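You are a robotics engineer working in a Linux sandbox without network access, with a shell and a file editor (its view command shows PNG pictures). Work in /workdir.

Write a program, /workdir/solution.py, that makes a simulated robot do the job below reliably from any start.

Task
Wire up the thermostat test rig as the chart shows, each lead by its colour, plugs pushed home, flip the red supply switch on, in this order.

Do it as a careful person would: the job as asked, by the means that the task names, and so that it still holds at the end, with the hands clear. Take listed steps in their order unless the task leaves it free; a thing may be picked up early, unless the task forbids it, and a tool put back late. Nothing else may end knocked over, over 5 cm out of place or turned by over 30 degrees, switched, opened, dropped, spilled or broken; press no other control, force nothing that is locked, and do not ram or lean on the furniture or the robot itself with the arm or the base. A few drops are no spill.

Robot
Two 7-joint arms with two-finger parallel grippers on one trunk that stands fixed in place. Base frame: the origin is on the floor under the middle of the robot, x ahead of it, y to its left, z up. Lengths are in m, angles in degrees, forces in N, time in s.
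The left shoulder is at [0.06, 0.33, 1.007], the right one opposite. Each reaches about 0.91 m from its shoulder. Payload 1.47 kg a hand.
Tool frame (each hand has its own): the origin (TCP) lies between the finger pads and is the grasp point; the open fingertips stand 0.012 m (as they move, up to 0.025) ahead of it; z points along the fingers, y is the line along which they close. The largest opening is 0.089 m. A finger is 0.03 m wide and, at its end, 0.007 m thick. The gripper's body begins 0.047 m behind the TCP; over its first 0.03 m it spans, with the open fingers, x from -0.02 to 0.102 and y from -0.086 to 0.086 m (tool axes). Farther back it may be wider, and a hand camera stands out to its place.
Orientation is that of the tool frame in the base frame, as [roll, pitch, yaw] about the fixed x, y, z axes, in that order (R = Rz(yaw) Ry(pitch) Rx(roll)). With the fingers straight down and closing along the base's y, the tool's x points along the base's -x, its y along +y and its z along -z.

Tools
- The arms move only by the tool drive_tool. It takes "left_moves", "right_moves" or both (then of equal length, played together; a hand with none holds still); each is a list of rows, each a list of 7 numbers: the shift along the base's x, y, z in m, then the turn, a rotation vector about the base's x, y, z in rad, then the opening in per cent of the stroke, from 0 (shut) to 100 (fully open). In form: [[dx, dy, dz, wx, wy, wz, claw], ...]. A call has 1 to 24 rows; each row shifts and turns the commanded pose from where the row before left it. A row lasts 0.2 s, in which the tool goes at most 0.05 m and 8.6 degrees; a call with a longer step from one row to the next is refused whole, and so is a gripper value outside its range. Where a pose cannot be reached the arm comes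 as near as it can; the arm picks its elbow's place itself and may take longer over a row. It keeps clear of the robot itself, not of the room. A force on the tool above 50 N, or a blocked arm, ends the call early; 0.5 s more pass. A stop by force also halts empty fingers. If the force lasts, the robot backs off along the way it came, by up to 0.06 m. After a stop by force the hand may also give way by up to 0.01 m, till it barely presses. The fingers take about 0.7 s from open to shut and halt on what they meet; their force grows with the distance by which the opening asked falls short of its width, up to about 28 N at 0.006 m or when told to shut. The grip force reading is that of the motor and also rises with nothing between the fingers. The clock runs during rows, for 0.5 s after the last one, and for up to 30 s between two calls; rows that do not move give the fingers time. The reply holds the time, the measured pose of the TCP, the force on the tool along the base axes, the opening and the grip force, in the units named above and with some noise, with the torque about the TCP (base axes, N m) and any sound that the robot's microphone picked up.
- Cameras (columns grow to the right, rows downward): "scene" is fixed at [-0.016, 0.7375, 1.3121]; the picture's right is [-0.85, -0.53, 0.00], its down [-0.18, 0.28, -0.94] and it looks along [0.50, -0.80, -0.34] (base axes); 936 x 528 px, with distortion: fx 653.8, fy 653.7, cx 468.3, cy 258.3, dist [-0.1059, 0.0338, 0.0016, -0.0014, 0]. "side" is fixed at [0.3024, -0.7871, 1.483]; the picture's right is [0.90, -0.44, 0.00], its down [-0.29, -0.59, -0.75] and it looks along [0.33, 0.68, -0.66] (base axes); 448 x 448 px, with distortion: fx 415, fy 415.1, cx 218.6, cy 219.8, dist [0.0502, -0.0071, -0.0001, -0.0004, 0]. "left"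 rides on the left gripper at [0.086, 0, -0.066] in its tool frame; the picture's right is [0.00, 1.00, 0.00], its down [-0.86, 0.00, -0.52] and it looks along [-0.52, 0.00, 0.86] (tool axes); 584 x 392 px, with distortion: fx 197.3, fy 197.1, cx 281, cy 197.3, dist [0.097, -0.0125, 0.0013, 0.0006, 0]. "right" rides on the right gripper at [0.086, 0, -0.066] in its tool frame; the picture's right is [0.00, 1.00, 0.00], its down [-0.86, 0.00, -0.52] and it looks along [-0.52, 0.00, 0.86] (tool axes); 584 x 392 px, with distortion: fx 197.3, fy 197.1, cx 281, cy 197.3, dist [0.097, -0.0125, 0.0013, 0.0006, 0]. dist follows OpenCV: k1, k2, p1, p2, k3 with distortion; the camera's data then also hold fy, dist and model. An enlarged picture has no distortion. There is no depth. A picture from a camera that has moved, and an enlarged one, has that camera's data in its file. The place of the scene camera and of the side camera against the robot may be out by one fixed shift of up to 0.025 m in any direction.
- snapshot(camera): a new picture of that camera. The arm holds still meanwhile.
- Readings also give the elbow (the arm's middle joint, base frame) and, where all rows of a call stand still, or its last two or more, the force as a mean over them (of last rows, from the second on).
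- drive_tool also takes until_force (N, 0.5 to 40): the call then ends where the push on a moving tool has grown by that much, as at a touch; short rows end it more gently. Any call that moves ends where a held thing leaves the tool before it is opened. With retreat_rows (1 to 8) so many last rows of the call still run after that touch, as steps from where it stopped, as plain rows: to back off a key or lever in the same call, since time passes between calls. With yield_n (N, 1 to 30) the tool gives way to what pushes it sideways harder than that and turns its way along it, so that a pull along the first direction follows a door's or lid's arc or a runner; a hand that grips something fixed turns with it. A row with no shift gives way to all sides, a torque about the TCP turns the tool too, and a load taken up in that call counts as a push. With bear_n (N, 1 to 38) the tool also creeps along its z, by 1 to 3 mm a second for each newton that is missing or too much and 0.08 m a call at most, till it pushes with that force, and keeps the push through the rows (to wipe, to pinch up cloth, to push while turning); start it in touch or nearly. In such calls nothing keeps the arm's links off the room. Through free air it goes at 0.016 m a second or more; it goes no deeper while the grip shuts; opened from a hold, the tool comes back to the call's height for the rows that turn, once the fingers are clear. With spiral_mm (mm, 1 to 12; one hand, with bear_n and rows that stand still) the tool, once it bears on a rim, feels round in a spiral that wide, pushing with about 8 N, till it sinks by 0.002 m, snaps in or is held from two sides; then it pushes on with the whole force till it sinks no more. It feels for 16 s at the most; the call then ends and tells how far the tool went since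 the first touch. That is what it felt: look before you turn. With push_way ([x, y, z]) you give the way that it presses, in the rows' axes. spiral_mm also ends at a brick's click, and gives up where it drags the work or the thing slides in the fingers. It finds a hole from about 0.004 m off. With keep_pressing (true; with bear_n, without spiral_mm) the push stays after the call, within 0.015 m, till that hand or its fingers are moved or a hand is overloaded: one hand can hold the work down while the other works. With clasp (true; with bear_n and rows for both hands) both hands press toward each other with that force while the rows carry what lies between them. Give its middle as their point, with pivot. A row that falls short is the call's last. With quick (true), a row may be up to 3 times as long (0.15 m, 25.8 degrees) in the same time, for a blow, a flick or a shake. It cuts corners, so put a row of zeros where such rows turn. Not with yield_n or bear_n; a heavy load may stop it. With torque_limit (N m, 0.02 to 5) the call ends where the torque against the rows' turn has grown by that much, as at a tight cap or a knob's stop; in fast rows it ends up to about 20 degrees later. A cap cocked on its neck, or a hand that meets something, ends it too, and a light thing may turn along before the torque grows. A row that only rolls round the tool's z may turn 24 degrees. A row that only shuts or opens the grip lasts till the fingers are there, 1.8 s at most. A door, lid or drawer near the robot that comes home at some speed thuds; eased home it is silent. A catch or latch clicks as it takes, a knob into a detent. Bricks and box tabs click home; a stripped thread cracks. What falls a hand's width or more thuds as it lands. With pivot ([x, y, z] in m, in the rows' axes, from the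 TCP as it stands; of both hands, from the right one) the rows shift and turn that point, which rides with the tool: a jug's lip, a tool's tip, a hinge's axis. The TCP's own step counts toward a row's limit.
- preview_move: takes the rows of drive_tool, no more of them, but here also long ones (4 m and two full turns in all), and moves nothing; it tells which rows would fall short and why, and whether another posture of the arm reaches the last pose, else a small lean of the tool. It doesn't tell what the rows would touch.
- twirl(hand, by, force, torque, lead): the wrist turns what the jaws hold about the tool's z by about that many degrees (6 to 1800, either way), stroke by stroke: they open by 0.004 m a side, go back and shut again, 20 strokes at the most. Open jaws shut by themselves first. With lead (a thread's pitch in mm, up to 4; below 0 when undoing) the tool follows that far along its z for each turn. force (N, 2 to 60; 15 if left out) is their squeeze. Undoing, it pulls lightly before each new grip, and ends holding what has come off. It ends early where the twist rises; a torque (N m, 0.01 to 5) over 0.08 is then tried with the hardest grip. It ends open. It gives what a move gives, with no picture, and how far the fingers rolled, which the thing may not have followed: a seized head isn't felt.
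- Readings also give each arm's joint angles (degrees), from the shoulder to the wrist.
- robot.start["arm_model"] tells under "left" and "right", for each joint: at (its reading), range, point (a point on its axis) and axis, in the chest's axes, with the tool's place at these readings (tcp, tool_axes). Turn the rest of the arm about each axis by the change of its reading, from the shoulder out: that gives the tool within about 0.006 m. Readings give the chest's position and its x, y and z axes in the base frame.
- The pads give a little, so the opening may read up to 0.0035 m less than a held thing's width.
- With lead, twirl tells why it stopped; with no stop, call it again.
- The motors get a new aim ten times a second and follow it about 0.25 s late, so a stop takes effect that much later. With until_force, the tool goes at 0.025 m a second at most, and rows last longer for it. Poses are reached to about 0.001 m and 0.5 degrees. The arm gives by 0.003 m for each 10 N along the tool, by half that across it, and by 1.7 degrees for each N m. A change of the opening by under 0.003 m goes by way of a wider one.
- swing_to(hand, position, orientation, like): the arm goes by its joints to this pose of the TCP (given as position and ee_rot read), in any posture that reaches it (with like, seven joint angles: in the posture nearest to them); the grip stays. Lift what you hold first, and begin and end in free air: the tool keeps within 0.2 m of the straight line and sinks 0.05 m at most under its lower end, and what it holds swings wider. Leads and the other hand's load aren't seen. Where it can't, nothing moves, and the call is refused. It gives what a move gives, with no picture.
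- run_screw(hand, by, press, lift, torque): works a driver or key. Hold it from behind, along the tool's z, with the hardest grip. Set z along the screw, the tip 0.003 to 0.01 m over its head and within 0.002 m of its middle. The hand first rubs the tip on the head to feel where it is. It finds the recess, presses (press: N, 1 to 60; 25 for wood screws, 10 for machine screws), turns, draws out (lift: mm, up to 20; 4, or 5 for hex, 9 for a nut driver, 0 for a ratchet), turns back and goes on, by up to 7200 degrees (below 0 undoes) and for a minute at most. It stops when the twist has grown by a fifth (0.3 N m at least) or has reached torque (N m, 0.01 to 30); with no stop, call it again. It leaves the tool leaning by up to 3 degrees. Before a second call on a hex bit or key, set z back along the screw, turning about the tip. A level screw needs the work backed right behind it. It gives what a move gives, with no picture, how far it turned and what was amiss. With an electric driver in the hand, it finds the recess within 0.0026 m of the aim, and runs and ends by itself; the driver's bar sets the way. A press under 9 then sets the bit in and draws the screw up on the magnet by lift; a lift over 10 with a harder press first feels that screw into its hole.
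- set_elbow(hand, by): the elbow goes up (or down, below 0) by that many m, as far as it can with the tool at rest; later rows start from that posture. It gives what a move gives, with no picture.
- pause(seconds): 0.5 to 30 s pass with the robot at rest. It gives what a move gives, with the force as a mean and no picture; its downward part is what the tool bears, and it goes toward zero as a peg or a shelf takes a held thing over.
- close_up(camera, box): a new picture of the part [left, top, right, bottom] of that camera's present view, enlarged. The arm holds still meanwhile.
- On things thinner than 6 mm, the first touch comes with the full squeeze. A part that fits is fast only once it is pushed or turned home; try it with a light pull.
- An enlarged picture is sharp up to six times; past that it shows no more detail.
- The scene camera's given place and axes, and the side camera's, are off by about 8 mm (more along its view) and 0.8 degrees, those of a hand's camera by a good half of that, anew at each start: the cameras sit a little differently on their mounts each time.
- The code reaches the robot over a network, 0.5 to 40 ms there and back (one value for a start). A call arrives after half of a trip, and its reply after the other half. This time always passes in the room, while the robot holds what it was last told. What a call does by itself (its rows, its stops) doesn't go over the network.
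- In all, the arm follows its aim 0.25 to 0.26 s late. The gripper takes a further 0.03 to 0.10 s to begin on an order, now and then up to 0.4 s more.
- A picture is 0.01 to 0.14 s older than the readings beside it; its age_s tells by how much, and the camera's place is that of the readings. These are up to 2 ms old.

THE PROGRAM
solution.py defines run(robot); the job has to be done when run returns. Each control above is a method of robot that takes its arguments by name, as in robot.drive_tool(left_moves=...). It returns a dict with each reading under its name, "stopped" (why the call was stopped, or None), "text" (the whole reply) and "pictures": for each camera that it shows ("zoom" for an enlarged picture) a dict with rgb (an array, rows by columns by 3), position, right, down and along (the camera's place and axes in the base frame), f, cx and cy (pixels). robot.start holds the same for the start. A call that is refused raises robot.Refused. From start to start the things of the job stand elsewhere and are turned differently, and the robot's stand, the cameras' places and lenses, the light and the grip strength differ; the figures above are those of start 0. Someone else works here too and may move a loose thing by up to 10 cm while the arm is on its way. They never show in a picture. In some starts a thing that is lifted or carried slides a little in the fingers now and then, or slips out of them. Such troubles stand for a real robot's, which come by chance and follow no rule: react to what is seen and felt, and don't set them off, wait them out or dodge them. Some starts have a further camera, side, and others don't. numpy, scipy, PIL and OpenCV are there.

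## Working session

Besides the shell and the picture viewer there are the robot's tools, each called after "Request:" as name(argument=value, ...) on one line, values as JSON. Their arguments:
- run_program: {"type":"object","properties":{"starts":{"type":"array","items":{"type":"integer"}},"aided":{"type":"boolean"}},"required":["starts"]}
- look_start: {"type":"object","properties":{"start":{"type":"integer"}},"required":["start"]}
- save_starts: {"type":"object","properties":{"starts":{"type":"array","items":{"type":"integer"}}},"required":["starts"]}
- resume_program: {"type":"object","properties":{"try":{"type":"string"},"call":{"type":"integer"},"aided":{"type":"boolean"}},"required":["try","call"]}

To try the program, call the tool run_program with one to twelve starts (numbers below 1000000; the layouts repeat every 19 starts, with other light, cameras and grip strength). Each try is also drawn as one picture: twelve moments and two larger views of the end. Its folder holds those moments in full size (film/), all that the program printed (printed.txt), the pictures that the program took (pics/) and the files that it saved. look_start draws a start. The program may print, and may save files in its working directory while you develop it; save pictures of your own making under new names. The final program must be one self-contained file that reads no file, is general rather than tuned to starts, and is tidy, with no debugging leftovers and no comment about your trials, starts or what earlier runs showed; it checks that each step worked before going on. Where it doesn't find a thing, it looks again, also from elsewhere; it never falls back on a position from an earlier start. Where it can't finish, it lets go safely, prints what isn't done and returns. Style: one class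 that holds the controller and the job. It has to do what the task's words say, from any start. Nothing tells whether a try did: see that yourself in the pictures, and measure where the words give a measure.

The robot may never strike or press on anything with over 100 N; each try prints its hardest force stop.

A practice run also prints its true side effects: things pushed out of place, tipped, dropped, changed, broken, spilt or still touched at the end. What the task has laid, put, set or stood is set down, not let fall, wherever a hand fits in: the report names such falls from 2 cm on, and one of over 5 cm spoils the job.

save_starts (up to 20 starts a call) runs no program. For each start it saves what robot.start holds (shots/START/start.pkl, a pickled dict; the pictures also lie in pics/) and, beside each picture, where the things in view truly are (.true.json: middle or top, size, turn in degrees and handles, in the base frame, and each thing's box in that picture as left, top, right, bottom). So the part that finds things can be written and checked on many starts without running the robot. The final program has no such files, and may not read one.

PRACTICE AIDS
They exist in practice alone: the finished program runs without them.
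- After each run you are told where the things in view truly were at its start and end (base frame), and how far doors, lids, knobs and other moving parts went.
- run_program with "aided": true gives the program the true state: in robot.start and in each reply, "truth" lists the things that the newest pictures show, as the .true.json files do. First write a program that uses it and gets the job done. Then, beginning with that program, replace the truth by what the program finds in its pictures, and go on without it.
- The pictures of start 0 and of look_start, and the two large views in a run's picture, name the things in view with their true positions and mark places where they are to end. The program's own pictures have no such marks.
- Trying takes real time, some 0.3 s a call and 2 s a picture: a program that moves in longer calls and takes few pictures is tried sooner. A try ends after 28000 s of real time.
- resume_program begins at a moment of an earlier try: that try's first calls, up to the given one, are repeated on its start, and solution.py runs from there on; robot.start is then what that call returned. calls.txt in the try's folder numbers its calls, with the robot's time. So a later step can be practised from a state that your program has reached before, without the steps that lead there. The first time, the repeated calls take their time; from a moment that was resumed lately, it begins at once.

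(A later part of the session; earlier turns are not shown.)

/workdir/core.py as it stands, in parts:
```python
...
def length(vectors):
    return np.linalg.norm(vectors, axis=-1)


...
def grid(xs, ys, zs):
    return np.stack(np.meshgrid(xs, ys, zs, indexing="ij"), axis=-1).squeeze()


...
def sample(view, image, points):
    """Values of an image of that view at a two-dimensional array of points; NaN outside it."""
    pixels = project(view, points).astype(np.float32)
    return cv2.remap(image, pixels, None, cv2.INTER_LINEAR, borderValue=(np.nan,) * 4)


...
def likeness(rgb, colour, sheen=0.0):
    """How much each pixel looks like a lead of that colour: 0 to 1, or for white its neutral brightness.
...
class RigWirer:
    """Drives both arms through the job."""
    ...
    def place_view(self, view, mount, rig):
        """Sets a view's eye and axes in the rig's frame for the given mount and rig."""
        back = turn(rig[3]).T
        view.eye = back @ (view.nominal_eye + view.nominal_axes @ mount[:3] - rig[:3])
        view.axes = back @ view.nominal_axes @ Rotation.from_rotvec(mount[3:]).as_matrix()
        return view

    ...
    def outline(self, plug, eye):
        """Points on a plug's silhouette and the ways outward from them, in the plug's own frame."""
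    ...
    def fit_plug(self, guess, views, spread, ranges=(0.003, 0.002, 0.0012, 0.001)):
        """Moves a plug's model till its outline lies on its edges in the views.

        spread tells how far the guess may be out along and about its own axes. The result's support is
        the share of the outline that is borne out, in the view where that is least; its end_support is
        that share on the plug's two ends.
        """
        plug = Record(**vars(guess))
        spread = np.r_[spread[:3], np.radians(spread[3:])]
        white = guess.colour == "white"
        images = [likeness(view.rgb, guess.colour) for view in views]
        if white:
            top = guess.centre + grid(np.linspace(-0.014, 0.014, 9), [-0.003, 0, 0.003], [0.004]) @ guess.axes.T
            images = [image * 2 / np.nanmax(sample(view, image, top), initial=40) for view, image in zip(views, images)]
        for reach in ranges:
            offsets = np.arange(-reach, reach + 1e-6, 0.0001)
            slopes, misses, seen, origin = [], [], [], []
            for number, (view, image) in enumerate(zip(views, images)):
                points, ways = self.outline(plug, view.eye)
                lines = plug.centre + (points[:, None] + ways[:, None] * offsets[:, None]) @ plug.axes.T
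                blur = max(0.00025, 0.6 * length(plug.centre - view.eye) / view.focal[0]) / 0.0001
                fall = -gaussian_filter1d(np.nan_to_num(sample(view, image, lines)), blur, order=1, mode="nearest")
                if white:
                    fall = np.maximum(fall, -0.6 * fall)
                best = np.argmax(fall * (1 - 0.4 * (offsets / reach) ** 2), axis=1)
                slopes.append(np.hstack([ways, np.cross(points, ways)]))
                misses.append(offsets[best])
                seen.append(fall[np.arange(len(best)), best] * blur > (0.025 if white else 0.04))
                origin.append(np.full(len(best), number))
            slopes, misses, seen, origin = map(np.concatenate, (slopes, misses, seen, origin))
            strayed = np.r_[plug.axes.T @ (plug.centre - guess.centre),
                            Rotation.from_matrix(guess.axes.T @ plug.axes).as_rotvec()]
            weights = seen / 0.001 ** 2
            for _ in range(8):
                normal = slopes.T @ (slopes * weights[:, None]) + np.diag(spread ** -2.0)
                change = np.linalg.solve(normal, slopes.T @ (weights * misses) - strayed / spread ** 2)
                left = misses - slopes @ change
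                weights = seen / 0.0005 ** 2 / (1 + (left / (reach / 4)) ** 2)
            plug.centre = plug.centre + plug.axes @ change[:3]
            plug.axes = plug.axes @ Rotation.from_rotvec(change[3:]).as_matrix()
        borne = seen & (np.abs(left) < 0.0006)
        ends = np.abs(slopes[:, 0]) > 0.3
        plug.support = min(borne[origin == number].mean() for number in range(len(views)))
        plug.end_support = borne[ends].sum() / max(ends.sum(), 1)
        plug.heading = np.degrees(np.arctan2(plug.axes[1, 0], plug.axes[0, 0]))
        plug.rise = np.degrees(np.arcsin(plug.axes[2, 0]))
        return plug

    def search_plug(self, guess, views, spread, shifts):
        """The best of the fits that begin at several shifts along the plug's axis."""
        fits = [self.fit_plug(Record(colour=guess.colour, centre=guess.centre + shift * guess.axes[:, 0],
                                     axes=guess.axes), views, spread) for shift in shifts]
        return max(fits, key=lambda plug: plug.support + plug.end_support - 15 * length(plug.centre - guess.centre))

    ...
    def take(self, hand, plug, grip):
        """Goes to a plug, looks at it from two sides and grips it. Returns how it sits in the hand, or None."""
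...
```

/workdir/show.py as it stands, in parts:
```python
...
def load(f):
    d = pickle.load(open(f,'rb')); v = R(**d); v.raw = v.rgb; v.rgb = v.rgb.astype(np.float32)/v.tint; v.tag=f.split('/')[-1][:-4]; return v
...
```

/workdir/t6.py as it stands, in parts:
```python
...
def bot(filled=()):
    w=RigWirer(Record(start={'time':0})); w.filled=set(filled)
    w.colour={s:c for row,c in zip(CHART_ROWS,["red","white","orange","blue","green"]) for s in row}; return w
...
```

```bash
cd /workdir; cp core.py core_v2.py; python3 - <<'E'
s=open('core.py').read()
def rep(a,b):
    global s
    assert s.count(a)==1,(s.count(a),a)
    s=s.replace(a,b)
a=s.index("        plug = Record(**vars(guess))\n        spread =")
b=s.index("        borne = seen &")
s=s[:a]+'''        plug = Record(**vars(guess))
        spread = np.r_[spread[:3], np.radians(spread[3:]), [0.0007 if len(views) > 1 else 1e-6] * 3 * len(views)]
        drift = np.zeros((len(views), 3))  # each view may be out by a little
        white = guess.colour == "white"
        images = [likeness(view.rgb, guess.colour) for view in views]
        if white:
            top = guess.centre + grid(np.linspace(-0.014, 0.014, 9), [-0.003, 0, 0.003], [0.004]) @ guess.axes.T
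            images = [image * 2 / np.nanmax(sample(view, image, top), initial=40) for view, image in zip(views, images)]
        for reach in ranges:
            offsets = np.arange(-reach, reach + 1e-6, 0.0001)
            slopes, misses, seen, origin = [], [], [], []
            for number, (view, image) in enumerate(zip(views, images)):
                points, ways = self.outline(plug, view.eye)
                lines = (points + drift[number])[:, None] + ways[:, None] * offsets[:, None]
                profiles = np.nan_to_num(sample(view, image, plug.centre + lines @ plug.axes.T))
                blur = max(0.00025, 0.6 * length(plug.centre - view.eye) / view.focal[0]) / 0.0001
                fall = -gaussian_filter1d(profiles, blur, order=1, mode="nearest")
                if white:
                    fall = np.maximum(fall, -0.6 * fall)
                best = np.argmax(fall * (1 - 0.4 * (offsets / reach) ** 2), axis=1)
                slopes.append(np.hstack([ways, np.cross(points, ways), np.kron(np.eye(len(views))[number], ways)]))
                misses.append(offsets[best])
                seen.append(fall[np.arange(len(best)), best] * blur > (0.025 if white else 0.04))
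                origin.append(np.full(len(best), number))
            slopes, misses, seen, origin = map(np.concatenate, (slopes, misses, seen, origin))
            strayed = np.r_[plug.axes.T @ (plug.centre - guess.centre),
                            Rotation.from_matrix(guess.axes.T @ plug.axes).as_rotvec(), drift.ravel()]
            weights = seen / 0.001 ** 2
            for _ in range(8):
                normal = slopes.T @ (slopes * weights[:, None]) + np.diag(spread ** -2.0)
                change = np.linalg.solve(normal, slopes.T @ (weights * misses) - strayed / spread ** 2)
                left = misses - slopes @ change
                weights = seen / 0.0005 ** 2 / (1 + (left / (reach / 4)) ** 2)
            plug.centre = plug.centre + plug.axes @ change[:3]
            plug.axes = plug.axes @ Rotation.from_rotvec(change[3:6]).as_matrix()
            drift += change[6:].reshape(-1, 3)
'''+s[b:]
open('core.py','w').write(s)
E
cat > t10.py <<'E'
import cv2, numpy as np, core, core_v2, sys, glob, pickle
from core import *
from show import load, montage, draw_plug
from t6 import bot
np.set_printoptions(suppress=True,linewidth=200)
cal=pickle.load(open('cal009.pkl','rb')); w=bot(); old=core_v2.RigWirer(Record(start={}))
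ims=[]
for r in ('009_start0','009_start2','009_start10','009_start13','009_start5'):
    done=set()
    for f in sorted(glob.glob(f'runs/{r}/v*take.fit'))[:24]:
        ft=pickle.load(open(f,'rb'))
        if ft['views'][0] in done: continue
        done.add(ft['views'][0]); vs=[load(f'runs/{r}/{t}.pkl') for t in ft['views']]
        if r=='009_start5' and vs[0].hand=='right': continue
        for v in vs: w.place_view(v,cal[r][v.hand],cal[r]['rig'])
        g=Record(**ft['guess']); out=[]
        for b,sp in ((old,[0.004,0.004,0.003,10,6,8]),(w,[0.004,0.004,0.003,10,5,8])):
            p=b.search_plug(g,vs,sp,(0,-0.003,0.003)); out.append(f"z {p.centre[2]*1e3:5.1f} rise {p.rise:5.1f} roll {np.degrees(np.arcsin(p.axes[2,1])):5.1f} hd {p.heading:6.1f} sup {p.support:.2f} {p.end_support:.2f}")
        print(r[4:],vs[0].tag[:4],g.colour[:3],vs[0].hand[0],' | '.join(out))
E
python3 t10.py
```

```text
start0 v020 gre r z -39.3 rise  -1.1 roll  -6.1 hd   89.9 sup 0.81 0.73 | z -41.0 rise  -3.0 roll  -2.8 hd   89.6 sup 0.94 0.93
start0 v026 blu r z -39.8 rise  -0.3 roll  -6.5 hd   89.8 sup 0.90 0.95 | z -41.0 rise  -3.1 roll  -5.0 hd   89.8 sup 1.00 1.00
start0 v032 ora r z -38.9 rise  -4.2 roll  -3.0 hd   85.7 sup 0.99 0.98 | z -40.9 rise  -2.2 roll  -1.3 hd   86.4 sup 1.00 1.00
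start0 v038 red l z -39.9 rise  -0.4 roll  -3.4 hd   86.5 sup 0.91 0.86 | z -41.3 rise  -2.3 roll  -2.4 hd   86.7 sup 1.00 1.00
start0 v048 red r z -40.3 rise  -1.2 roll   2.3 hd  -65.6 sup 0.58 0.48 | z -40.8 rise  -1.6 roll   2.3 hd  -65.4 sup 0.61 0.52
start0 v054 whi l z -39.4 rise  -2.9 roll  -1.7 hd   90.1 sup 0.87 0.90 | z -40.4 rise  -0.7 roll  -6.6 hd   88.8 sup 0.86 0.81
start0 v060 whi r z -39.2 rise  -1.5 roll   1.5 hd  -99.5 sup 0.92 0.86 | z -41.0 rise  -1.9 roll   1.3 hd -100.0 sup 0.94 0.93
start0 v066 ora r z -39.5 rise   0.5 roll  -0.6 hd  -62.8 sup 0.93 0.86 | z -41.2 rise  -1.3 roll  -1.1 hd  -63.3 sup 0.99 0.98
start0 v072 blu r z -40.6 rise  -3.9 roll   2.8 hd  -56.6 sup 0.82 1.00 | z -41.8 rise  -2.7 roll   1.3 hd  -57.1 sup 0.85 1.00
start0 v076 blu r z -38.3 rise  -7.3 roll  -3.4 hd   -1.5 sup 1.00 1.00 | z -40.9 rise  -5.9 roll  -1.6 hd   -0.8 sup 1.00 1.00
start0 v082 gre r z -39.7 rise  -4.1 roll  -2.2 hd  -43.3 sup 0.96 0.95 | z -42.5 rise  -2.1 roll  -0.9 hd  -42.8 sup 0.99 0.98
start2 v019 gre r z -39.4 rise  -4.7 roll  -1.6 hd   96.6 sup 0.86 0.92 | z -41.9 rise  -1.3 roll  -0.2 hd   96.9 sup 0.99 0.98
start2 v025 blu r z -40.3 rise  -2.8 roll  -6.0 hd   88.8 sup 0.96 0.98 | z -41.5 rise  -2.4 roll  -5.1 hd   89.1 sup 0.99 1.00
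start2 v031 ora l z -40.6 rise   0.4 roll  -2.8 hd   90.6 sup 0.95 0.93 | z -41.2 rise  -2.1 roll  -2.7 hd   90.5 sup 1.00 1.00
start2 v037 red l z -39.8 rise  -4.8 roll  -0.9 hd   73.8 sup 0.92 0.92 | z -42.8 rise  -1.1 roll   0.2 hd   74.1 sup 1.00 1.00
start2 v049 red r z -36.2 rise  -0.4 roll   0.7 hd  -58.6 sup 0.96 0.95 | z -38.2 rise  -0.5 roll   1.0 hd  -58.2 sup 1.00 1.00
start2 v055 whi l z -39.4 rise  -3.0 roll  -6.4 hd   99.6 sup 0.87 0.86 | z -41.0 rise   0.0 roll  -6.7 hd   99.4 sup 0.93 0.89
start2 v079 ora r z -39.7 rise  -1.4 roll  -1.8 hd  -51.0 sup 0.96 0.93 | z -41.6 rise  -1.7 roll  -0.9 hd  -51.3 sup 1.00 1.00
start2 v085 blu r z -41.9 rise  -3.1 roll   9.1 hd  -56.7 sup 0.85 0.94 | z -43.0 rise  -1.9 roll   8.5 hd  -57.3 sup 0.84 0.94
start2 v089 blu r z -40.9 rise  -4.0 roll  10.4 hd  -56.7 sup 0.86 0.86 | z -41.8 rise  -3.2 roll  10.3 hd  -57.0 sup 0.88 0.89
start2 v093 blu r z -40.1 rise  -2.6 roll  -2.6 hd   -0.9 sup 1.00 1.00 | z -41.8 rise  -2.0 roll  -1.3 hd   -0.5 sup 1.00 1.00
start2 v139 gre r z -40.9 rise   9.8 roll  -2.2 hd  160.6 sup 0.22 0.46 | z -40.8 rise   9.0 roll  -1.5 hd  160.3 sup 0.22 0.47
start10 v018 gre l z -40.4 rise  -1.2 roll  -4.5 hd   88.2 sup 0.66 0.77 | z -42.6 rise  -1.5 roll  -3.3 hd   88.3 sup 0.74 0.90
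start10 v024 blu l z -39.7 rise  -4.1 roll  -6.8 hd   88.2 sup 0.97 0.97 | z -41.2 rise  -3.0 roll  -5.5 hd   88.7 sup 1.00 1.00
start10 v030 ora l z -39.7 rise  -2.8 roll  -1.0 hd   75.3 sup 0.96 0.97 | z -42.1 rise  -1.4 roll  -0.3 hd   75.7 sup 1.00 1.00
start10 v036 red l z -39.3 rise  -3.5 roll  -3.8 hd   89.1 sup 0.89 0.88 | z -41.3 rise  -2.3 roll  -2.6 hd   89.5 sup 1.00 1.00
start10 v044 red r z -40.6 rise  -1.7 roll   2.6 hd  -72.7 sup 0.96 0.95 | z -42.3 rise  -1.2 roll   1.1 hd  -72.9 sup 1.00 1.00
start10 v050 whi l z -39.6 rise   0.7 roll  -5.0 hd   88.1 sup 0.62 0.33 | z -39.4 rise  -0.8 roll   1.1 hd   89.2 sup 0.63 0.31
start10 v056 whi r z -40.4 rise  -1.0 roll   0.1 hd -100.7 sup 0.96 0.95 | z -41.1 rise   0.3 roll   5.2 hd  -99.7 sup 0.96 0.91
start10 v062 ora r z -40.7 rise  -3.3 roll  -1.3 hd  -56.8 sup 1.00 1.00 | z -41.9 rise  -1.9 roll  -0.6 hd  -56.5 sup 1.00 1.00
start10 v069 blu r z -40.6 rise  -4.1 roll   6.0 hd  -58.7 sup 0.92 0.94 | z -41.1 rise  -4.1 roll   8.2 hd  -58.8 sup 0.93 0.94
start10 v073 blu r z -40.4 rise  -4.0 roll  -4.1 hd   -1.9 sup 0.99 0.98 | z -41.9 rise  -2.2 roll  -2.9 hd   -1.5 sup 1.00 1.00
start10 v079 gre r z -40.3 rise  -3.1 roll  -3.1 hd  -61.8 sup 1.00 1.00 | z -42.1 rise  -2.1 roll  -1.0 hd  -61.2 sup 1.00 1.00
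start13 v018 gre l z -40.2 rise  -1.1 roll   1.0 hd   91.5 sup 0.83 0.85 | z -41.6 rise  -1.3 roll  -3.2 hd   90.5 sup 0.87 0.90
start13 v024 blu l z -40.9 rise   1.7 roll  -7.5 hd   89.6 sup 0.84 0.93 | z -41.1 rise  -2.6 roll  -6.2 hd   89.4 sup 0.89 1.00
start13 v030 ora l z -40.3 rise  -1.1 roll  -0.8 hd   93.2 sup 0.99 0.98 | z -41.9 rise  -1.4 roll  -0.3 hd   93.5 sup 1.00 1.00
start13 v036 red l z -40.1 rise  -1.0 roll  -3.3 hd   89.6 sup 0.96 0.92 | z -41.4 rise  -2.0 roll  -2.5 hd   89.9 sup 1.00 1.00
start13 v046 red r z -39.6 rise  -1.6 roll  -0.1 hd  -97.0 sup 0.79 0.73 | z -42.0 rise  -1.3 roll   0.7 hd  -96.6 sup 1.00 1.00
start13 v052 whi l z -39.8 rise   0.3 roll   1.1 hd   90.7 sup 0.86 0.80 | z -40.7 rise  -1.5 roll   1.2 hd   91.0 sup 0.90 0.88
start13 v058 whi r z -39.7 rise   0.8 roll   7.2 hd  -82.2 sup 0.86 0.81 | z -40.7 rise   0.5 roll   7.4 hd  -81.9 sup 0.86 0.86
start13 v064 ora r z -40.1 rise  -2.9 roll   0.9 hd  -69.8 sup 1.00 1.00 | z -42.4 rise  -1.1 roll   0.3 hd  -70.0 sup 1.00 1.00
start13 v070 blu r z -40.4 rise  -3.8 roll  -2.2 hd  -17.0 sup 0.99 1.00 | z -42.2 rise  -2.1 roll  -1.4 hd  -16.5 sup 1.00 1.00
start13 v076 gre r z -40.1 rise  -3.0 roll  -2.3 hd  -65.1 sup 1.00 1.00 | z -42.6 rise  -1.5 roll  -0.5 hd  -64.5 sup 1.00 1.00
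start5 v018 gre l z -40.4 rise   1.0 roll  -3.5 hd  100.0 sup 0.83 0.79 | z -41.4 rise  -2.7 roll  -2.6 hd  100.0 sup 0.99 0.98
start5 v024 blu l z -40.5 rise   0.3 roll  -1.5 hd  120.8 sup 0.87 0.81 | z -41.5 rise  -2.2 roll  -1.1 hd  120.5 sup 1.00 1.00
start5 v030 ora l z -39.7 rise  -3.8 roll   1.8 hd   82.8 sup 0.96 0.95 | z -41.4 rise  -2.1 roll   2.1 hd   83.0 sup 1.00 1.00
start5 v036 red l z -40.3 rise  -3.9 roll  -2.3 hd   82.3 sup 0.99 0.99 | z -42.2 rise  -2.3 roll  -0.9 hd   83.2 sup 1.00 1.00
start5 v040 red l z -39.6 rise  -4.7 roll   1.7 hd   32.7 sup 1.00 1.00 | z -41.5 rise  -2.9 roll   0.1 hd   32.1 sup 1.00 1.00
start5 v082 whi l z -41.8 rise   1.9 roll  15.8 hd   90.3 sup 0.48 0.74 | z -42.5 rise   1.7 roll  18.3 hd   91.1 sup 0.43 0.76
start5 v086 whi l z -39.4 rise  -4.1 roll   0.9 hd   92.4 sup 0.91 0.90 | z -40.4 rise  -3.6 roll   0.4 hd   92.3 sup 0.89 0.87
```

```bash
cd /workdir && wc -l core.py devtail.py && sed -n 1,420p core.py
```

```text
 1240 core.py
   67 devtail.py
 1307 total
"""Wire the thermostat test rig as its chart shows, then switch the supply on.

All places are in the rig's frame: the origin is the mouth of the thermostat's HEAT socket, x points
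into the rig, y to the left along the row of sockets and z up. A tool pose is (x, y, z, yaw, pitch,
lean): yaw is the heading of the hand (not wrapped, so it also tells how the wrist is wound), pitch
tips the fingers toward that heading and lean tips them to its left. Lengths are in m, angles in
degrees.
"""
from itertools import product
from types import SimpleNamespace as Record

import cv2
import numpy as np
from scipy.ndimage import gaussian_filter1d
from scipy.optimize import least_squares, minimize
from scipy.sparse.csgraph import dijkstra
from scipy.spatial import cKDTree
from scipy.spatial.transform import Rotation

# The rig.
SOCKET_Y = {"12 V SUPPLY": 0.223, "PROBE": 0.132, "thermostat POWER": 0.066, "thermostat PROBE": 0.033,
            "thermostat HEAT": 0.0, "thermostat COOL": -0.033, "thermostat ALARM": -0.066,
            "HEATER": -0.137, "FAN": -0.220, "ALARM": -0.297}
CHART_ROWS = [("12 V SUPPLY", "thermostat POWER"), ("PROBE", "thermostat PROBE"), ("thermostat HEAT", "HEATER"),
              ("thermostat COOL", "FAN"), ("thermostat ALARM", "ALARM")]
CHART_PITCH = 0.034
# In this order the finished loops cover the fewest plugs that still wait, and no two leads are hooked together.
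ORDER = ["thermostat ALARM", "thermostat COOL", "thermostat HEAT", "12 V SUPPLY", "thermostat POWER",
         "PROBE", "thermostat PROBE", "HEATER", "FAN", "ALARM"]
TABLE_Z = -0.046
ROCKER_ON = np.array([0.041, 0.223, 0.044])
LAMP = np.array([0.041, 0.251, 0.0325])
SOLIDS = np.array([  # x, y and z ranges: board, supply, probe and cap, thermostat, heater, fan, alarm and beacon
    [-0.007, 0.125, -0.335, 0.287, -0.046, -0.034], [0, 0.105, 0.176, 0.270, -0.034, 0.032],
    [0, 0.055, 0.105, 0.159, -0.034, 0.027], [0.004, 0.050, 0.109, 0.155, 0.027, 0.056],
    [0, 0.100, -0.085, 0.085, -0.034, 0.031], [0, 0.085, -0.171, -0.103, -0.034, 0.047],
    [0, 0.075, -0.255, -0.185, -0.034, 0.030], [0, 0.055, -0.324, -0.269, -0.034, 0.027],
    [0.010, 0.044, -0.313, -0.280, 0.027, 0.070]])
PATCHES = [  # x, y and z ranges with their colour, by which the rig is told from its surroundings
    ((0.010, 0.060), (0.250, 0.262), (0.032, 0.032), (215, 213, 213)),
    ((0.022, 0.038), (0.220, 0.226), (0.042, 0.042), (215, 55, 45)),
    ((0, 0), (0.190, 0.256), (-0.022, -0.008), (150, 148, 148)),
    ((0.018, 0.036), (0.123, 0.141), (0.052, 0.052), (215, 205, 165)),
    ((0, 0), (0.115, 0.149), (-0.022, -0.008), (165, 148, 108)),
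    ((0.028, 0.088), (0.052, 0.075), (0.030, 0.030), (68, 68, 72)),
    ((0.028, 0.088), (-0.075, -0.052), (0.030, 0.030), (68, 68, 72)),
    ((0.062, 0.068), (-0.009, 0.009), (0.034, 0.034), (60, 140, 225)),
    ((0, 0), (-0.072, 0.072), (-0.022, -0.008), (40, 42, 44)),
    ((0, 0), (-0.160, -0.114), (-0.022, -0.008), (85, 85, 88)),
    ((0, 0), (-0.244, -0.196), (-0.022, -0.008), (40, 80, 88)),
    ((0, 0), (-0.314, -0.280), (-0.022, -0.008), (175, 170, 168)),
    ((0.020, 0.028), (-0.301, -0.293), (0.045, 0.058), (205, 125, 30)),
    ((-0.006, -0.006), (-0.320, 0.270), (-0.038, -0.036), (170, 130, 80)),
    ((-0.024, -0.018), (-0.320, 0.270), (-0.046, -0.046), (150, 153, 155))]

# The leads: each colour's hue, its spread and its saturation, and the shape of plugs and cables.
INKS = {"red": (1.0, 12.0, 0.95), "orange": (29.0, 15.0, 0.80), "green": (122.0, 25.0, 0.50), "blue": (221.0, 25.0, 0.75)}
COLOURS = [*INKS, "white"]
PIN = {**dict.fromkeys(INKS, 0.009), "white": 0.014}
BODY = np.array([0.015, 0.006, 0.006])  # half sizes
ROUNDING = 0.0015
CABLE = 0.0046
LYING_Z = TABLE_Z + BODY[2]
DROOP = 0.185  # length over which a cable comes down from its socket to the table, as seen on the map

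# The hands.
HANDS = {"left": 1, "right": -1}
DOWN = np.diag([-1.0, 1.0, -1.0])
LENS = np.array([0.0868, 0.0, -0.066])
STROKE = 0.0889
TIP = 0.025
FINGER = 0.015  # half width
CARRY_Z = 0.007

# The map of the table, 1 mm to the pixel, the places from which it is made and the part where things are laid.
MAP_X = np.arange(-0.330, -0.004, 0.001)
MAP_Y = np.arange(-0.420, 0.380, 0.001)
VANTAGES = np.array([[-0.31, -0.02, 0.33], [-0.22, 0.05, 0.35], [-0.33, -0.09, 0.30], [-0.27, -0.02, 0.27]])
WORK_AREA = np.array([[-0.25, -0.31], [-0.075, 0.275]])


def turn(yaw, pitch=0.0, lean=0.0):
    """Axes of a thing with that heading, nose raised by pitch and rolled by lean."""
    return Rotation.from_euler("ZXY", [yaw, lean, -pitch], degrees=True).as_matrix()


def tool_axes(pose):
    return turn(*pose[3:]) @ DOWN


def shifted(pose, x=0.0, y=0.0, z=0.0):
    return pose + [x, y, z, 0, 0, 0]


def raised(pose, by):
    """The pose taken up in the plane in which its fingers lean."""
    return shifted(pose, *turn(pose[3], 0.0, pose[5])[:, 2] * by)


def wrap(angle):
    return (angle + 180.0) % 360.0 - 180.0


def length(vectors):
    return np.linalg.norm(vectors, axis=-1)


def unit(vectors):
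    return vectors / np.maximum(length(vectors), 1e-9)[..., None]


def grid(xs, ys, zs):
    return np.stack(np.meshgrid(xs, ys, zs, indexing="ij"), axis=-1).squeeze()


def project(view, points):
    """Pixels at which a view shows the points."""
    local = (points - view.eye) @ view.axes
    depth = np.maximum(local[..., 2], 1e-3)
    x, y = local[..., 0] / depth, local[..., 1] / depth
    k1, k2, p1, p2, k3 = view.dist
    r2 = np.minimum(x * x + y * y, 5.0)
    gain = 1 + r2 * (k1 + r2 * (k2 + r2 * k3))
    u = x * gain + 2 * p1 * x * y + p2 * (r2 + 2 * x * x)
    v = y * gain + p1 * (r2 + 2 * y * y) + 2 * p2 * x * y
    return np.stack([u, v], axis=-1) * view.focal + view.middle


def sample(view, image, points):
    """Values of an image of that view at a two-dimensional array of points; NaN outside it."""
    pixels = project(view, points).astype(np.float32)
    return cv2.remap(image, pixels, None, cv2.INTER_LINEAR, borderValue=(np.nan,) * 4)


def at_height(eye, points, z):
    """The points at height z that an eye sees in line with the given ones."""
    rays = points - eye
    return eye + rays * ((z - eye[2]) / rays[..., 2])[..., None]


def map_points(mask):
    return np.column_stack([MAP_X[rows], MAP_Y[columns], np.full(len(rows), LYING_Z)])


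def map_values(image, points):
    cells = ((points[None, :, 1::-1] - [MAP_Y[0], MAP_X[0]]) / 0.001).astype(np.float32)
    return cv2.remap(image, cells, None, cv2.INTER_LINEAR)[0]


def crowding(points, places, radius):
    """How many of the points lie within radius of each place, seen from above."""
    return cKDTree(points[:, :2]).query_ball_point(places[..., :2], radius, return_length=True)


def likeness(rgb, colour, sheen=0.0):
    """How much each pixel looks like a lead of that colour: 0 to 1, or for white its neutral brightness.

    sheen is the share of its saturation that a colour may have lost to the light from above.
    """
    red, green, blue = np.moveaxis(rgb, -1, 0)
    a, b = red - (green + blue) / 2, (green - blue) * 0.866
    hue, saturation = np.degrees(np.arctan2(b, a)), np.hypot(a, b) / (rgb.mean(axis=-1) * 1.5 + 12)
    if colour == "white":
        return (rgb.mean(axis=-1) * np.clip(1.3 - saturation / 0.25, 0, 1)).astype(np.float32)
    own_hue, spread, own_saturation = INKS[colour]
    near = np.clip(1.5 - np.abs(wrap(hue - own_hue)) / spread, 0, 1)
    return (near * np.clip((saturation / (own_saturation * (1 - sheen)) - 0.2) / 0.6, 0, 1)).astype(np.float32)


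def background(image, size=45):
    """The local median of an image with values from 0 to 255."""
    return cv2.medianBlur(np.clip(image, 0, 255).astype(np.uint8), size).astype(np.float32)


class RigWirer:
    """Drives both arms through the job."""

    def __init__(self, robot):
        self.robot = robot
        self.state = dict(robot.start)
        self.rig = {hand: np.zeros(4) for hand in HANDS}  # x, y, z and yaw in the base frame, as each hand sees it
        self.mount = {hand: np.zeros(6) for hand in HANDS}  # shift and turn of each camera on its hand
        self.tint = {hand: np.ones(3, np.float32) for hand in HANDS}
        self.yaw = {hand: 0.0 for hand in HANDS}
        self.gap = {hand: STROKE for hand in HANDS}
        self.colour = {}  # socket -> colour of the lead that belongs there
        self.filled = set()  # sockets with a plug in them
        self.home = set()  # those of them whose plug is known to be fully in
        self.tries = dict.fromkeys(SOCKET_Y, 0)
        self.switched_on = False

    # ---------------------------------------------------------------- moving

    def note(self, text):
        print(f"[{self.state['time']:6.1f} s] {text}")

    def call(self, control, **arguments):
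        reply = getattr(self.robot, control)(**arguments)
        self.state.update(reply)
        return reply

    def heard(self, sound):
        return any("heard" in line and sound in line for line in self.state["text"].splitlines())

    def pose(self, hand):
        back = turn(self.rig[hand][3]).T
        place = back @ (np.array(self.state[f"{hand}_position"]) - self.rig[hand][:3])
        axes = back @ Rotation.from_euler("xyz", self.state[f"{hand}_ee_rot"], degrees=True).as_matrix()
        yaw, lean, dip = Rotation.from_matrix(axes @ DOWN).as_euler("ZXY", degrees=True)
        return np.array([*place, self.yaw[hand] + wrap(yaw - self.yaw[hand]), -dip, lean])

    def width(self, hand):
        return self.state[f"{hand}_grip_width"]

    def is_at(self, hand, goal, within=0.005, angle=3.0):
        error = self.pose(hand) - goal
        return length(error[:3]) < within and np.abs(error[3:]).max() < angle

    def steps(self, start, waypoints, step, swing):
        """Poses from start through the waypoints, at most step and swing apart."""
        poses = [start]
        for goal in waypoints:
            change = np.asarray(goal, float) - poses[-1]
            angle = np.hypot(change[3], change[4]) + abs(change[5])
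            count = int(max(1, np.ceil(length(change[:3]) / step), np.ceil(angle / swing)))
            poses += list(poses[-1] + np.outer(np.arange(1, count + 1) / count, change))
        return poses

    def rows(self, hand, poses):
        base = turn(self.rig[hand][3])
        claw = float(np.clip(100 * self.gap[hand] / STROKE, 0, 100))
        rows = [[*(base @ (b[:3] - a[:3])).tolist(),
                 *(base @ Rotation.from_matrix(tool_axes(b) @ tool_axes(a).T).as_rotvec()).tolist(), claw]
                for a, b in zip(poses, poses[1:])]
        return {f"{hand}_moves": rows}

    def move(self, hand, *waypoints, step=0.045, swing=8.0, rest=0, **options):
        """Takes a hand through the waypoints. Returns why it stopped early, if it did."""
        poses = self.steps(self.pose(hand), waypoints, step, swing)
        poses += poses[-1:] * rest
        for first in range(0, len(poses) - 1, 24):
            part = poses[first:first + 25]
            reply = self.call("drive_tool", **self.rows(hand, part), **options)
            self.yaw[hand] = (part[0][3] + part[-1][3]) / 2
            self.yaw[hand] = self.pose(hand)[3]
            if reply["stopped"]:
                return reply["stopped"]
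        return None

    def settle(self, hand, goal):
        """Corrects what is left of the arm's error at a goal."""
        for _ in range(3):
            if self.is_at(hand, goal, 0.0007, 0.7):
                break
            self.move(hand, goal)

    def set_gap(self, hand, gap):
        self.gap[hand] = gap
        self.move(hand, self.pose(hand), rest=2)

    def reaches(self, hand, waypoints):
        """Whether the hand can go through the waypoints; the other hand is parked for that."""
        self.make_room(hand)
        poses = self.steps(self.pose(hand), waypoints, 0.5, 60.0)
        try:
            return "fall short" not in self.robot.preview_move(**self.rows(hand, poses))["text"]
        except self.robot.Refused:
            return False

    def travel(self, hand, goal):
        """Takes an empty hand up, then to a pose in free air, with the arm in an easy posture."""
        if self.is_at(hand, goal):
            return
        pose = self.pose(hand)
        if pose[2] < 0.04:
            self.move(hand, raised(pose, 0.04 - pose[2]))
        self.gap[hand] = STROKE
        if pose[2] < 0.14 or pose[0] > -0.10 or self.width(hand) < 0.08:
            self.move(hand, [min(pose[0], -0.12), pose[1], max(pose[2], 0.15), *pose[3:5], 0.0])
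        side, rig = HANDS[hand], self.rig[hand]
        place = rig[:3] + turn(rig[3]) @ goal[:3]
        bearing = float(np.degrees(np.arctan2(0.33 - side * place[1], place[0] - 0.06)))
        roll = float(np.clip(bearing - 180 + side * (goal[3] + rig[3]), -170, 170))
        angles = Rotation.from_matrix(turn(rig[3]) @ tool_axes(goal)).as_euler("xyz", degrees=True)
        try:
            self.call("swing_to", hand=hand, position=place.tolist(), orientation=angles.tolist(),
                      like=[bearing, -10, 0, 120, 0, 70, roll])
            self.yaw[hand] = goal[3]
        except self.robot.Refused:
            self.move(hand, goal)

    def park(self, hand):
        self.travel(hand, np.array([-0.22, 0.465 * HANDS[hand] - 0.015, 0.20, 70.0 * HANDS[hand], 0.0, 0.0]))

    def make_room(self, hand):
        self.park("right" if hand == "left" else "left")

    def hand_points(self, gap):
        """Points on the outside of a hand, in its tool frame."""
        half = gap / 2
        points = [(x, half + 0.007, z) for x in (-FINGER, FINGER) for z in (TIP, 0.01, -0.005)]
        for t, x in product(np.linspace(0, 1, 14), (-0.009, 0.009)):
            points.append((x, half + 0.0145 + 0.0375 * t, 0.018 - 0.065 * t))
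            points.append((x, half + 0.052 - half * t, -0.047 - 0.030 * t))
        points += [(x * wide, y, z) for x in (-1, 0, 1) for y in (0, 0.025, 0.052)
                   for wide, z in ((0.021, -0.047), (0.030, -0.080), (0.038, -0.115))]
        points += [(x, y, z) for x in (0.070, 0.086, 0.103) for y in (0, 0.015) for z in (-0.049, -0.083)]
        points += [(-0.063, y, -0.080) for y in (0, 0.019)]
        points = np.array(points)
        return np.vstack([points, points * [1, -1, 1]])

    def clearance(self, pose, gap):
        """Distance of the hand from the rig and from the plugs that are in."""
        plugs = [[-0.055, 0, SOCKET_Y[s] - 0.006, SOCKET_Y[s] + 0.006, -0.006, 0.006] for s in self.filled]
        solids = np.vstack([SOLIDS, *plugs])
        points = (pose[:3] + self.hand_points(gap) @ tool_axes(pose).T)[:, None]
        return length(np.maximum(np.maximum(solids[:, ::2] - points, points - solids[:, 1::2]), 0)).min()

    # ---------------------------------------------------------------- looking

    def place_view(self, view, mount, rig):
        """Sets a view's eye and axes in the rig's frame for the given mount and rig."""
        back = turn(rig[3]).T
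        view.eye = back @ (view.nominal_eye + view.nominal_axes @ mount[:3] - rig[:3])
        view.axes = back @ view.nominal_axes @ Rotation.from_rotvec(mount[3:]).as_matrix()
        return view

    def make_view(self, hand, picture):
        tool = Rotation.from_euler("xyz", self.state[f"{hand}_ee_rot"], degrees=True).as_matrix()
        dist = picture.get("dist")
        view = Record(hand=hand, rgb=picture["rgb"].astype(np.float32) / self.tint[hand],
                      nominal_eye=self.state[f"{hand}_position"] + tool @ LENS,
                      nominal_axes=np.column_stack([picture[key] for key in ("right", "down", "along")]),
                      focal=np.array([picture["f"], picture.get("fy", picture["f"])]),
                      middle=np.array([picture["cx"], picture["cy"]]), dist=np.zeros(5) if dist is None else dist)
        return self.place_view(view, self.mount[hand], self.rig[hand])

    def look(self, hand, at=None, span=None):
        """A picture by a hand's camera: all of it, or span pixels wide about a point."""
        if at is None:
            return self.make_view(hand, self.call("snapshot", camera=hand)["pictures"][hand])
        first = self.robot.start["pictures"][hand]
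        lens, pose = self.make_view(hand, first), self.pose(hand)
        first_tool = Rotation.from_euler("xyz", self.robot.start[f"{hand}_ee_rot"], degrees=True).as_matrix()
        lens.nominal_axes = turn(self.rig[hand][3]) @ tool_axes(pose) @ first_tool.T @ lens.nominal_axes
        middle = project(self.place_view(lens, self.mount[hand], self.rig[hand]), np.asarray(at, float))
        size = np.array(first["rgb"].shape[1::-1], float)
        half = size * span / size[0] / 2
        middle = np.clip(middle, half, size - half)
        box = [int(round(edge)) for edge in (*(middle - half), *(middle + half))]
        return self.make_view(hand, self.call("close_up", camera=hand, box=box)["pictures"]["zoom"])

    def balance(self, view):
        """Takes the camera's colour cast out of this view and later ones, by the grey of the table."""
        table = sample(view, view.rgb, grid(np.linspace(-0.24, -0.02, 45), np.linspace(-0.3, 0.26, 60), [TABLE_Z]))
        table = table[np.isfinite(table).all(axis=-1) & (table * self.tint[view.hand] < 250).all(axis=-1)] + 1
        if len(table) > 50:
            cast = np.median(table / table.mean(axis=-1, keepdims=True), axis=0)
            view.rgb /= cast
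            self.tint[view.hand] = self.tint[view.hand] * cast
        return view

    def eye_pose(self, eye, yaw=0.0, pitch=0.0, lean=0.0):
        """The tool pose that puts the hand's camera at a point."""
        return np.array([*(eye - turn(yaw, pitch, lean) @ DOWN @ LENS), yaw, pitch, lean])

    def aimed_pose(self, point, distance, yaw=0.0, pitch=0.0, lean=0.0):
        """The tool pose whose camera has a point in its middle, clear of the fingers."""
        along = turn(yaw, pitch, lean) @ DOWN @ [-0.517, 0.0, 0.856]
        return self.eye_pose(point - distance * along, yaw, pitch, lean)

    # ---------------------------------------------------------------- the rig and its chart

    def match_rig(self, views):
        """The rig's place (x, y, z, yaw) whose patches of colour best fit the views, and how well."""
        points = np.array([p for *ranges, _ in PATCHES for p in (
            np.array(ranges)[:, 0] + np.ptp(ranges, axis=1) * [[0, 0, 0], [1, 0.33, 1], [0, 0.67, 0.5], [1, 1, 0]])])

        def features(rgb):
            log = np.log(rgb + 15)
            mean = log.mean(axis=-1, keepdims=True)
            values = mean + 2.5 * (log - mean)
            values = values - values.mean(axis=-2, keepdims=True)
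            values = values.reshape(*values.shape[:-2], -1)
            return values / (length(values)[..., None] + 1.0)

        wanted = features(np.repeat([patch[3] for patch in PATCHES], 4, axis=0).astype(np.float32))
        images = [cv2.GaussianBlur(view.rgb, (0, 0), 1.2) for view in views]

        def fit(places, yaw):
            spots = (places[:, None] + points @ turn(yaw).T).astype(np.float32)
            return np.mean([features(np.nan_to_num(sample(view, image, spots), nan=120.0)) @ wanted
                            for view, image in zip(views, images)], axis=0)

        found = []
        for z, yaw in product((0.755, 0.785, 0.815), range(-20, 21, 4)):
            places = grid(np.arange(0.48, 0.84, 0.01), np.arange(-0.36, 0.24, 0.012), [z]).reshape(-1, 3)
            scores = fit(places, yaw)
            found.append((scores.max(), [*places[scores.argmax()], yaw]))
        polished = [minimize(lambda p: -fit(p[None, :3], p[3])[0], guess, method="Nelder-Mead", options={
            "initial_simplex": np.vstack([guess, guess + np.diag([0.008, 0.008, 0.008, 2])]), "xatol": 3e-4})
            for _, guess in sorted(found, reverse=True)[:4]]
        best = min(polished, key=lambda result: result.fun)
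        return best.x, -best.fun

    def find_rig(self):
        """Finds the rig roughly. Till then, places are in the base frame."""
        matches = []
        for x, y in ((0.42, -0.04), (0.46, -0.16), (0.38, 0.06)):
            for hand in sorted(HANDS, key=lambda hand: HANDS[hand] * (self.pose(hand)[1] - y)):
                self.move(hand, [x, y + 0.15 * HANDS[hand], 1.06, 0, 14, 0])
            matches.append(self.match_rig([self.look(hand) for hand in HANDS]))
            if matches[-1][1] > 0.6:
                break
        place, score = max(matches, key=lambda match: match[1])
        if score < 0.45:
            raise RuntimeError("the rig was not found")
        self.rig = {hand: place.copy() for hand in HANDS}
```

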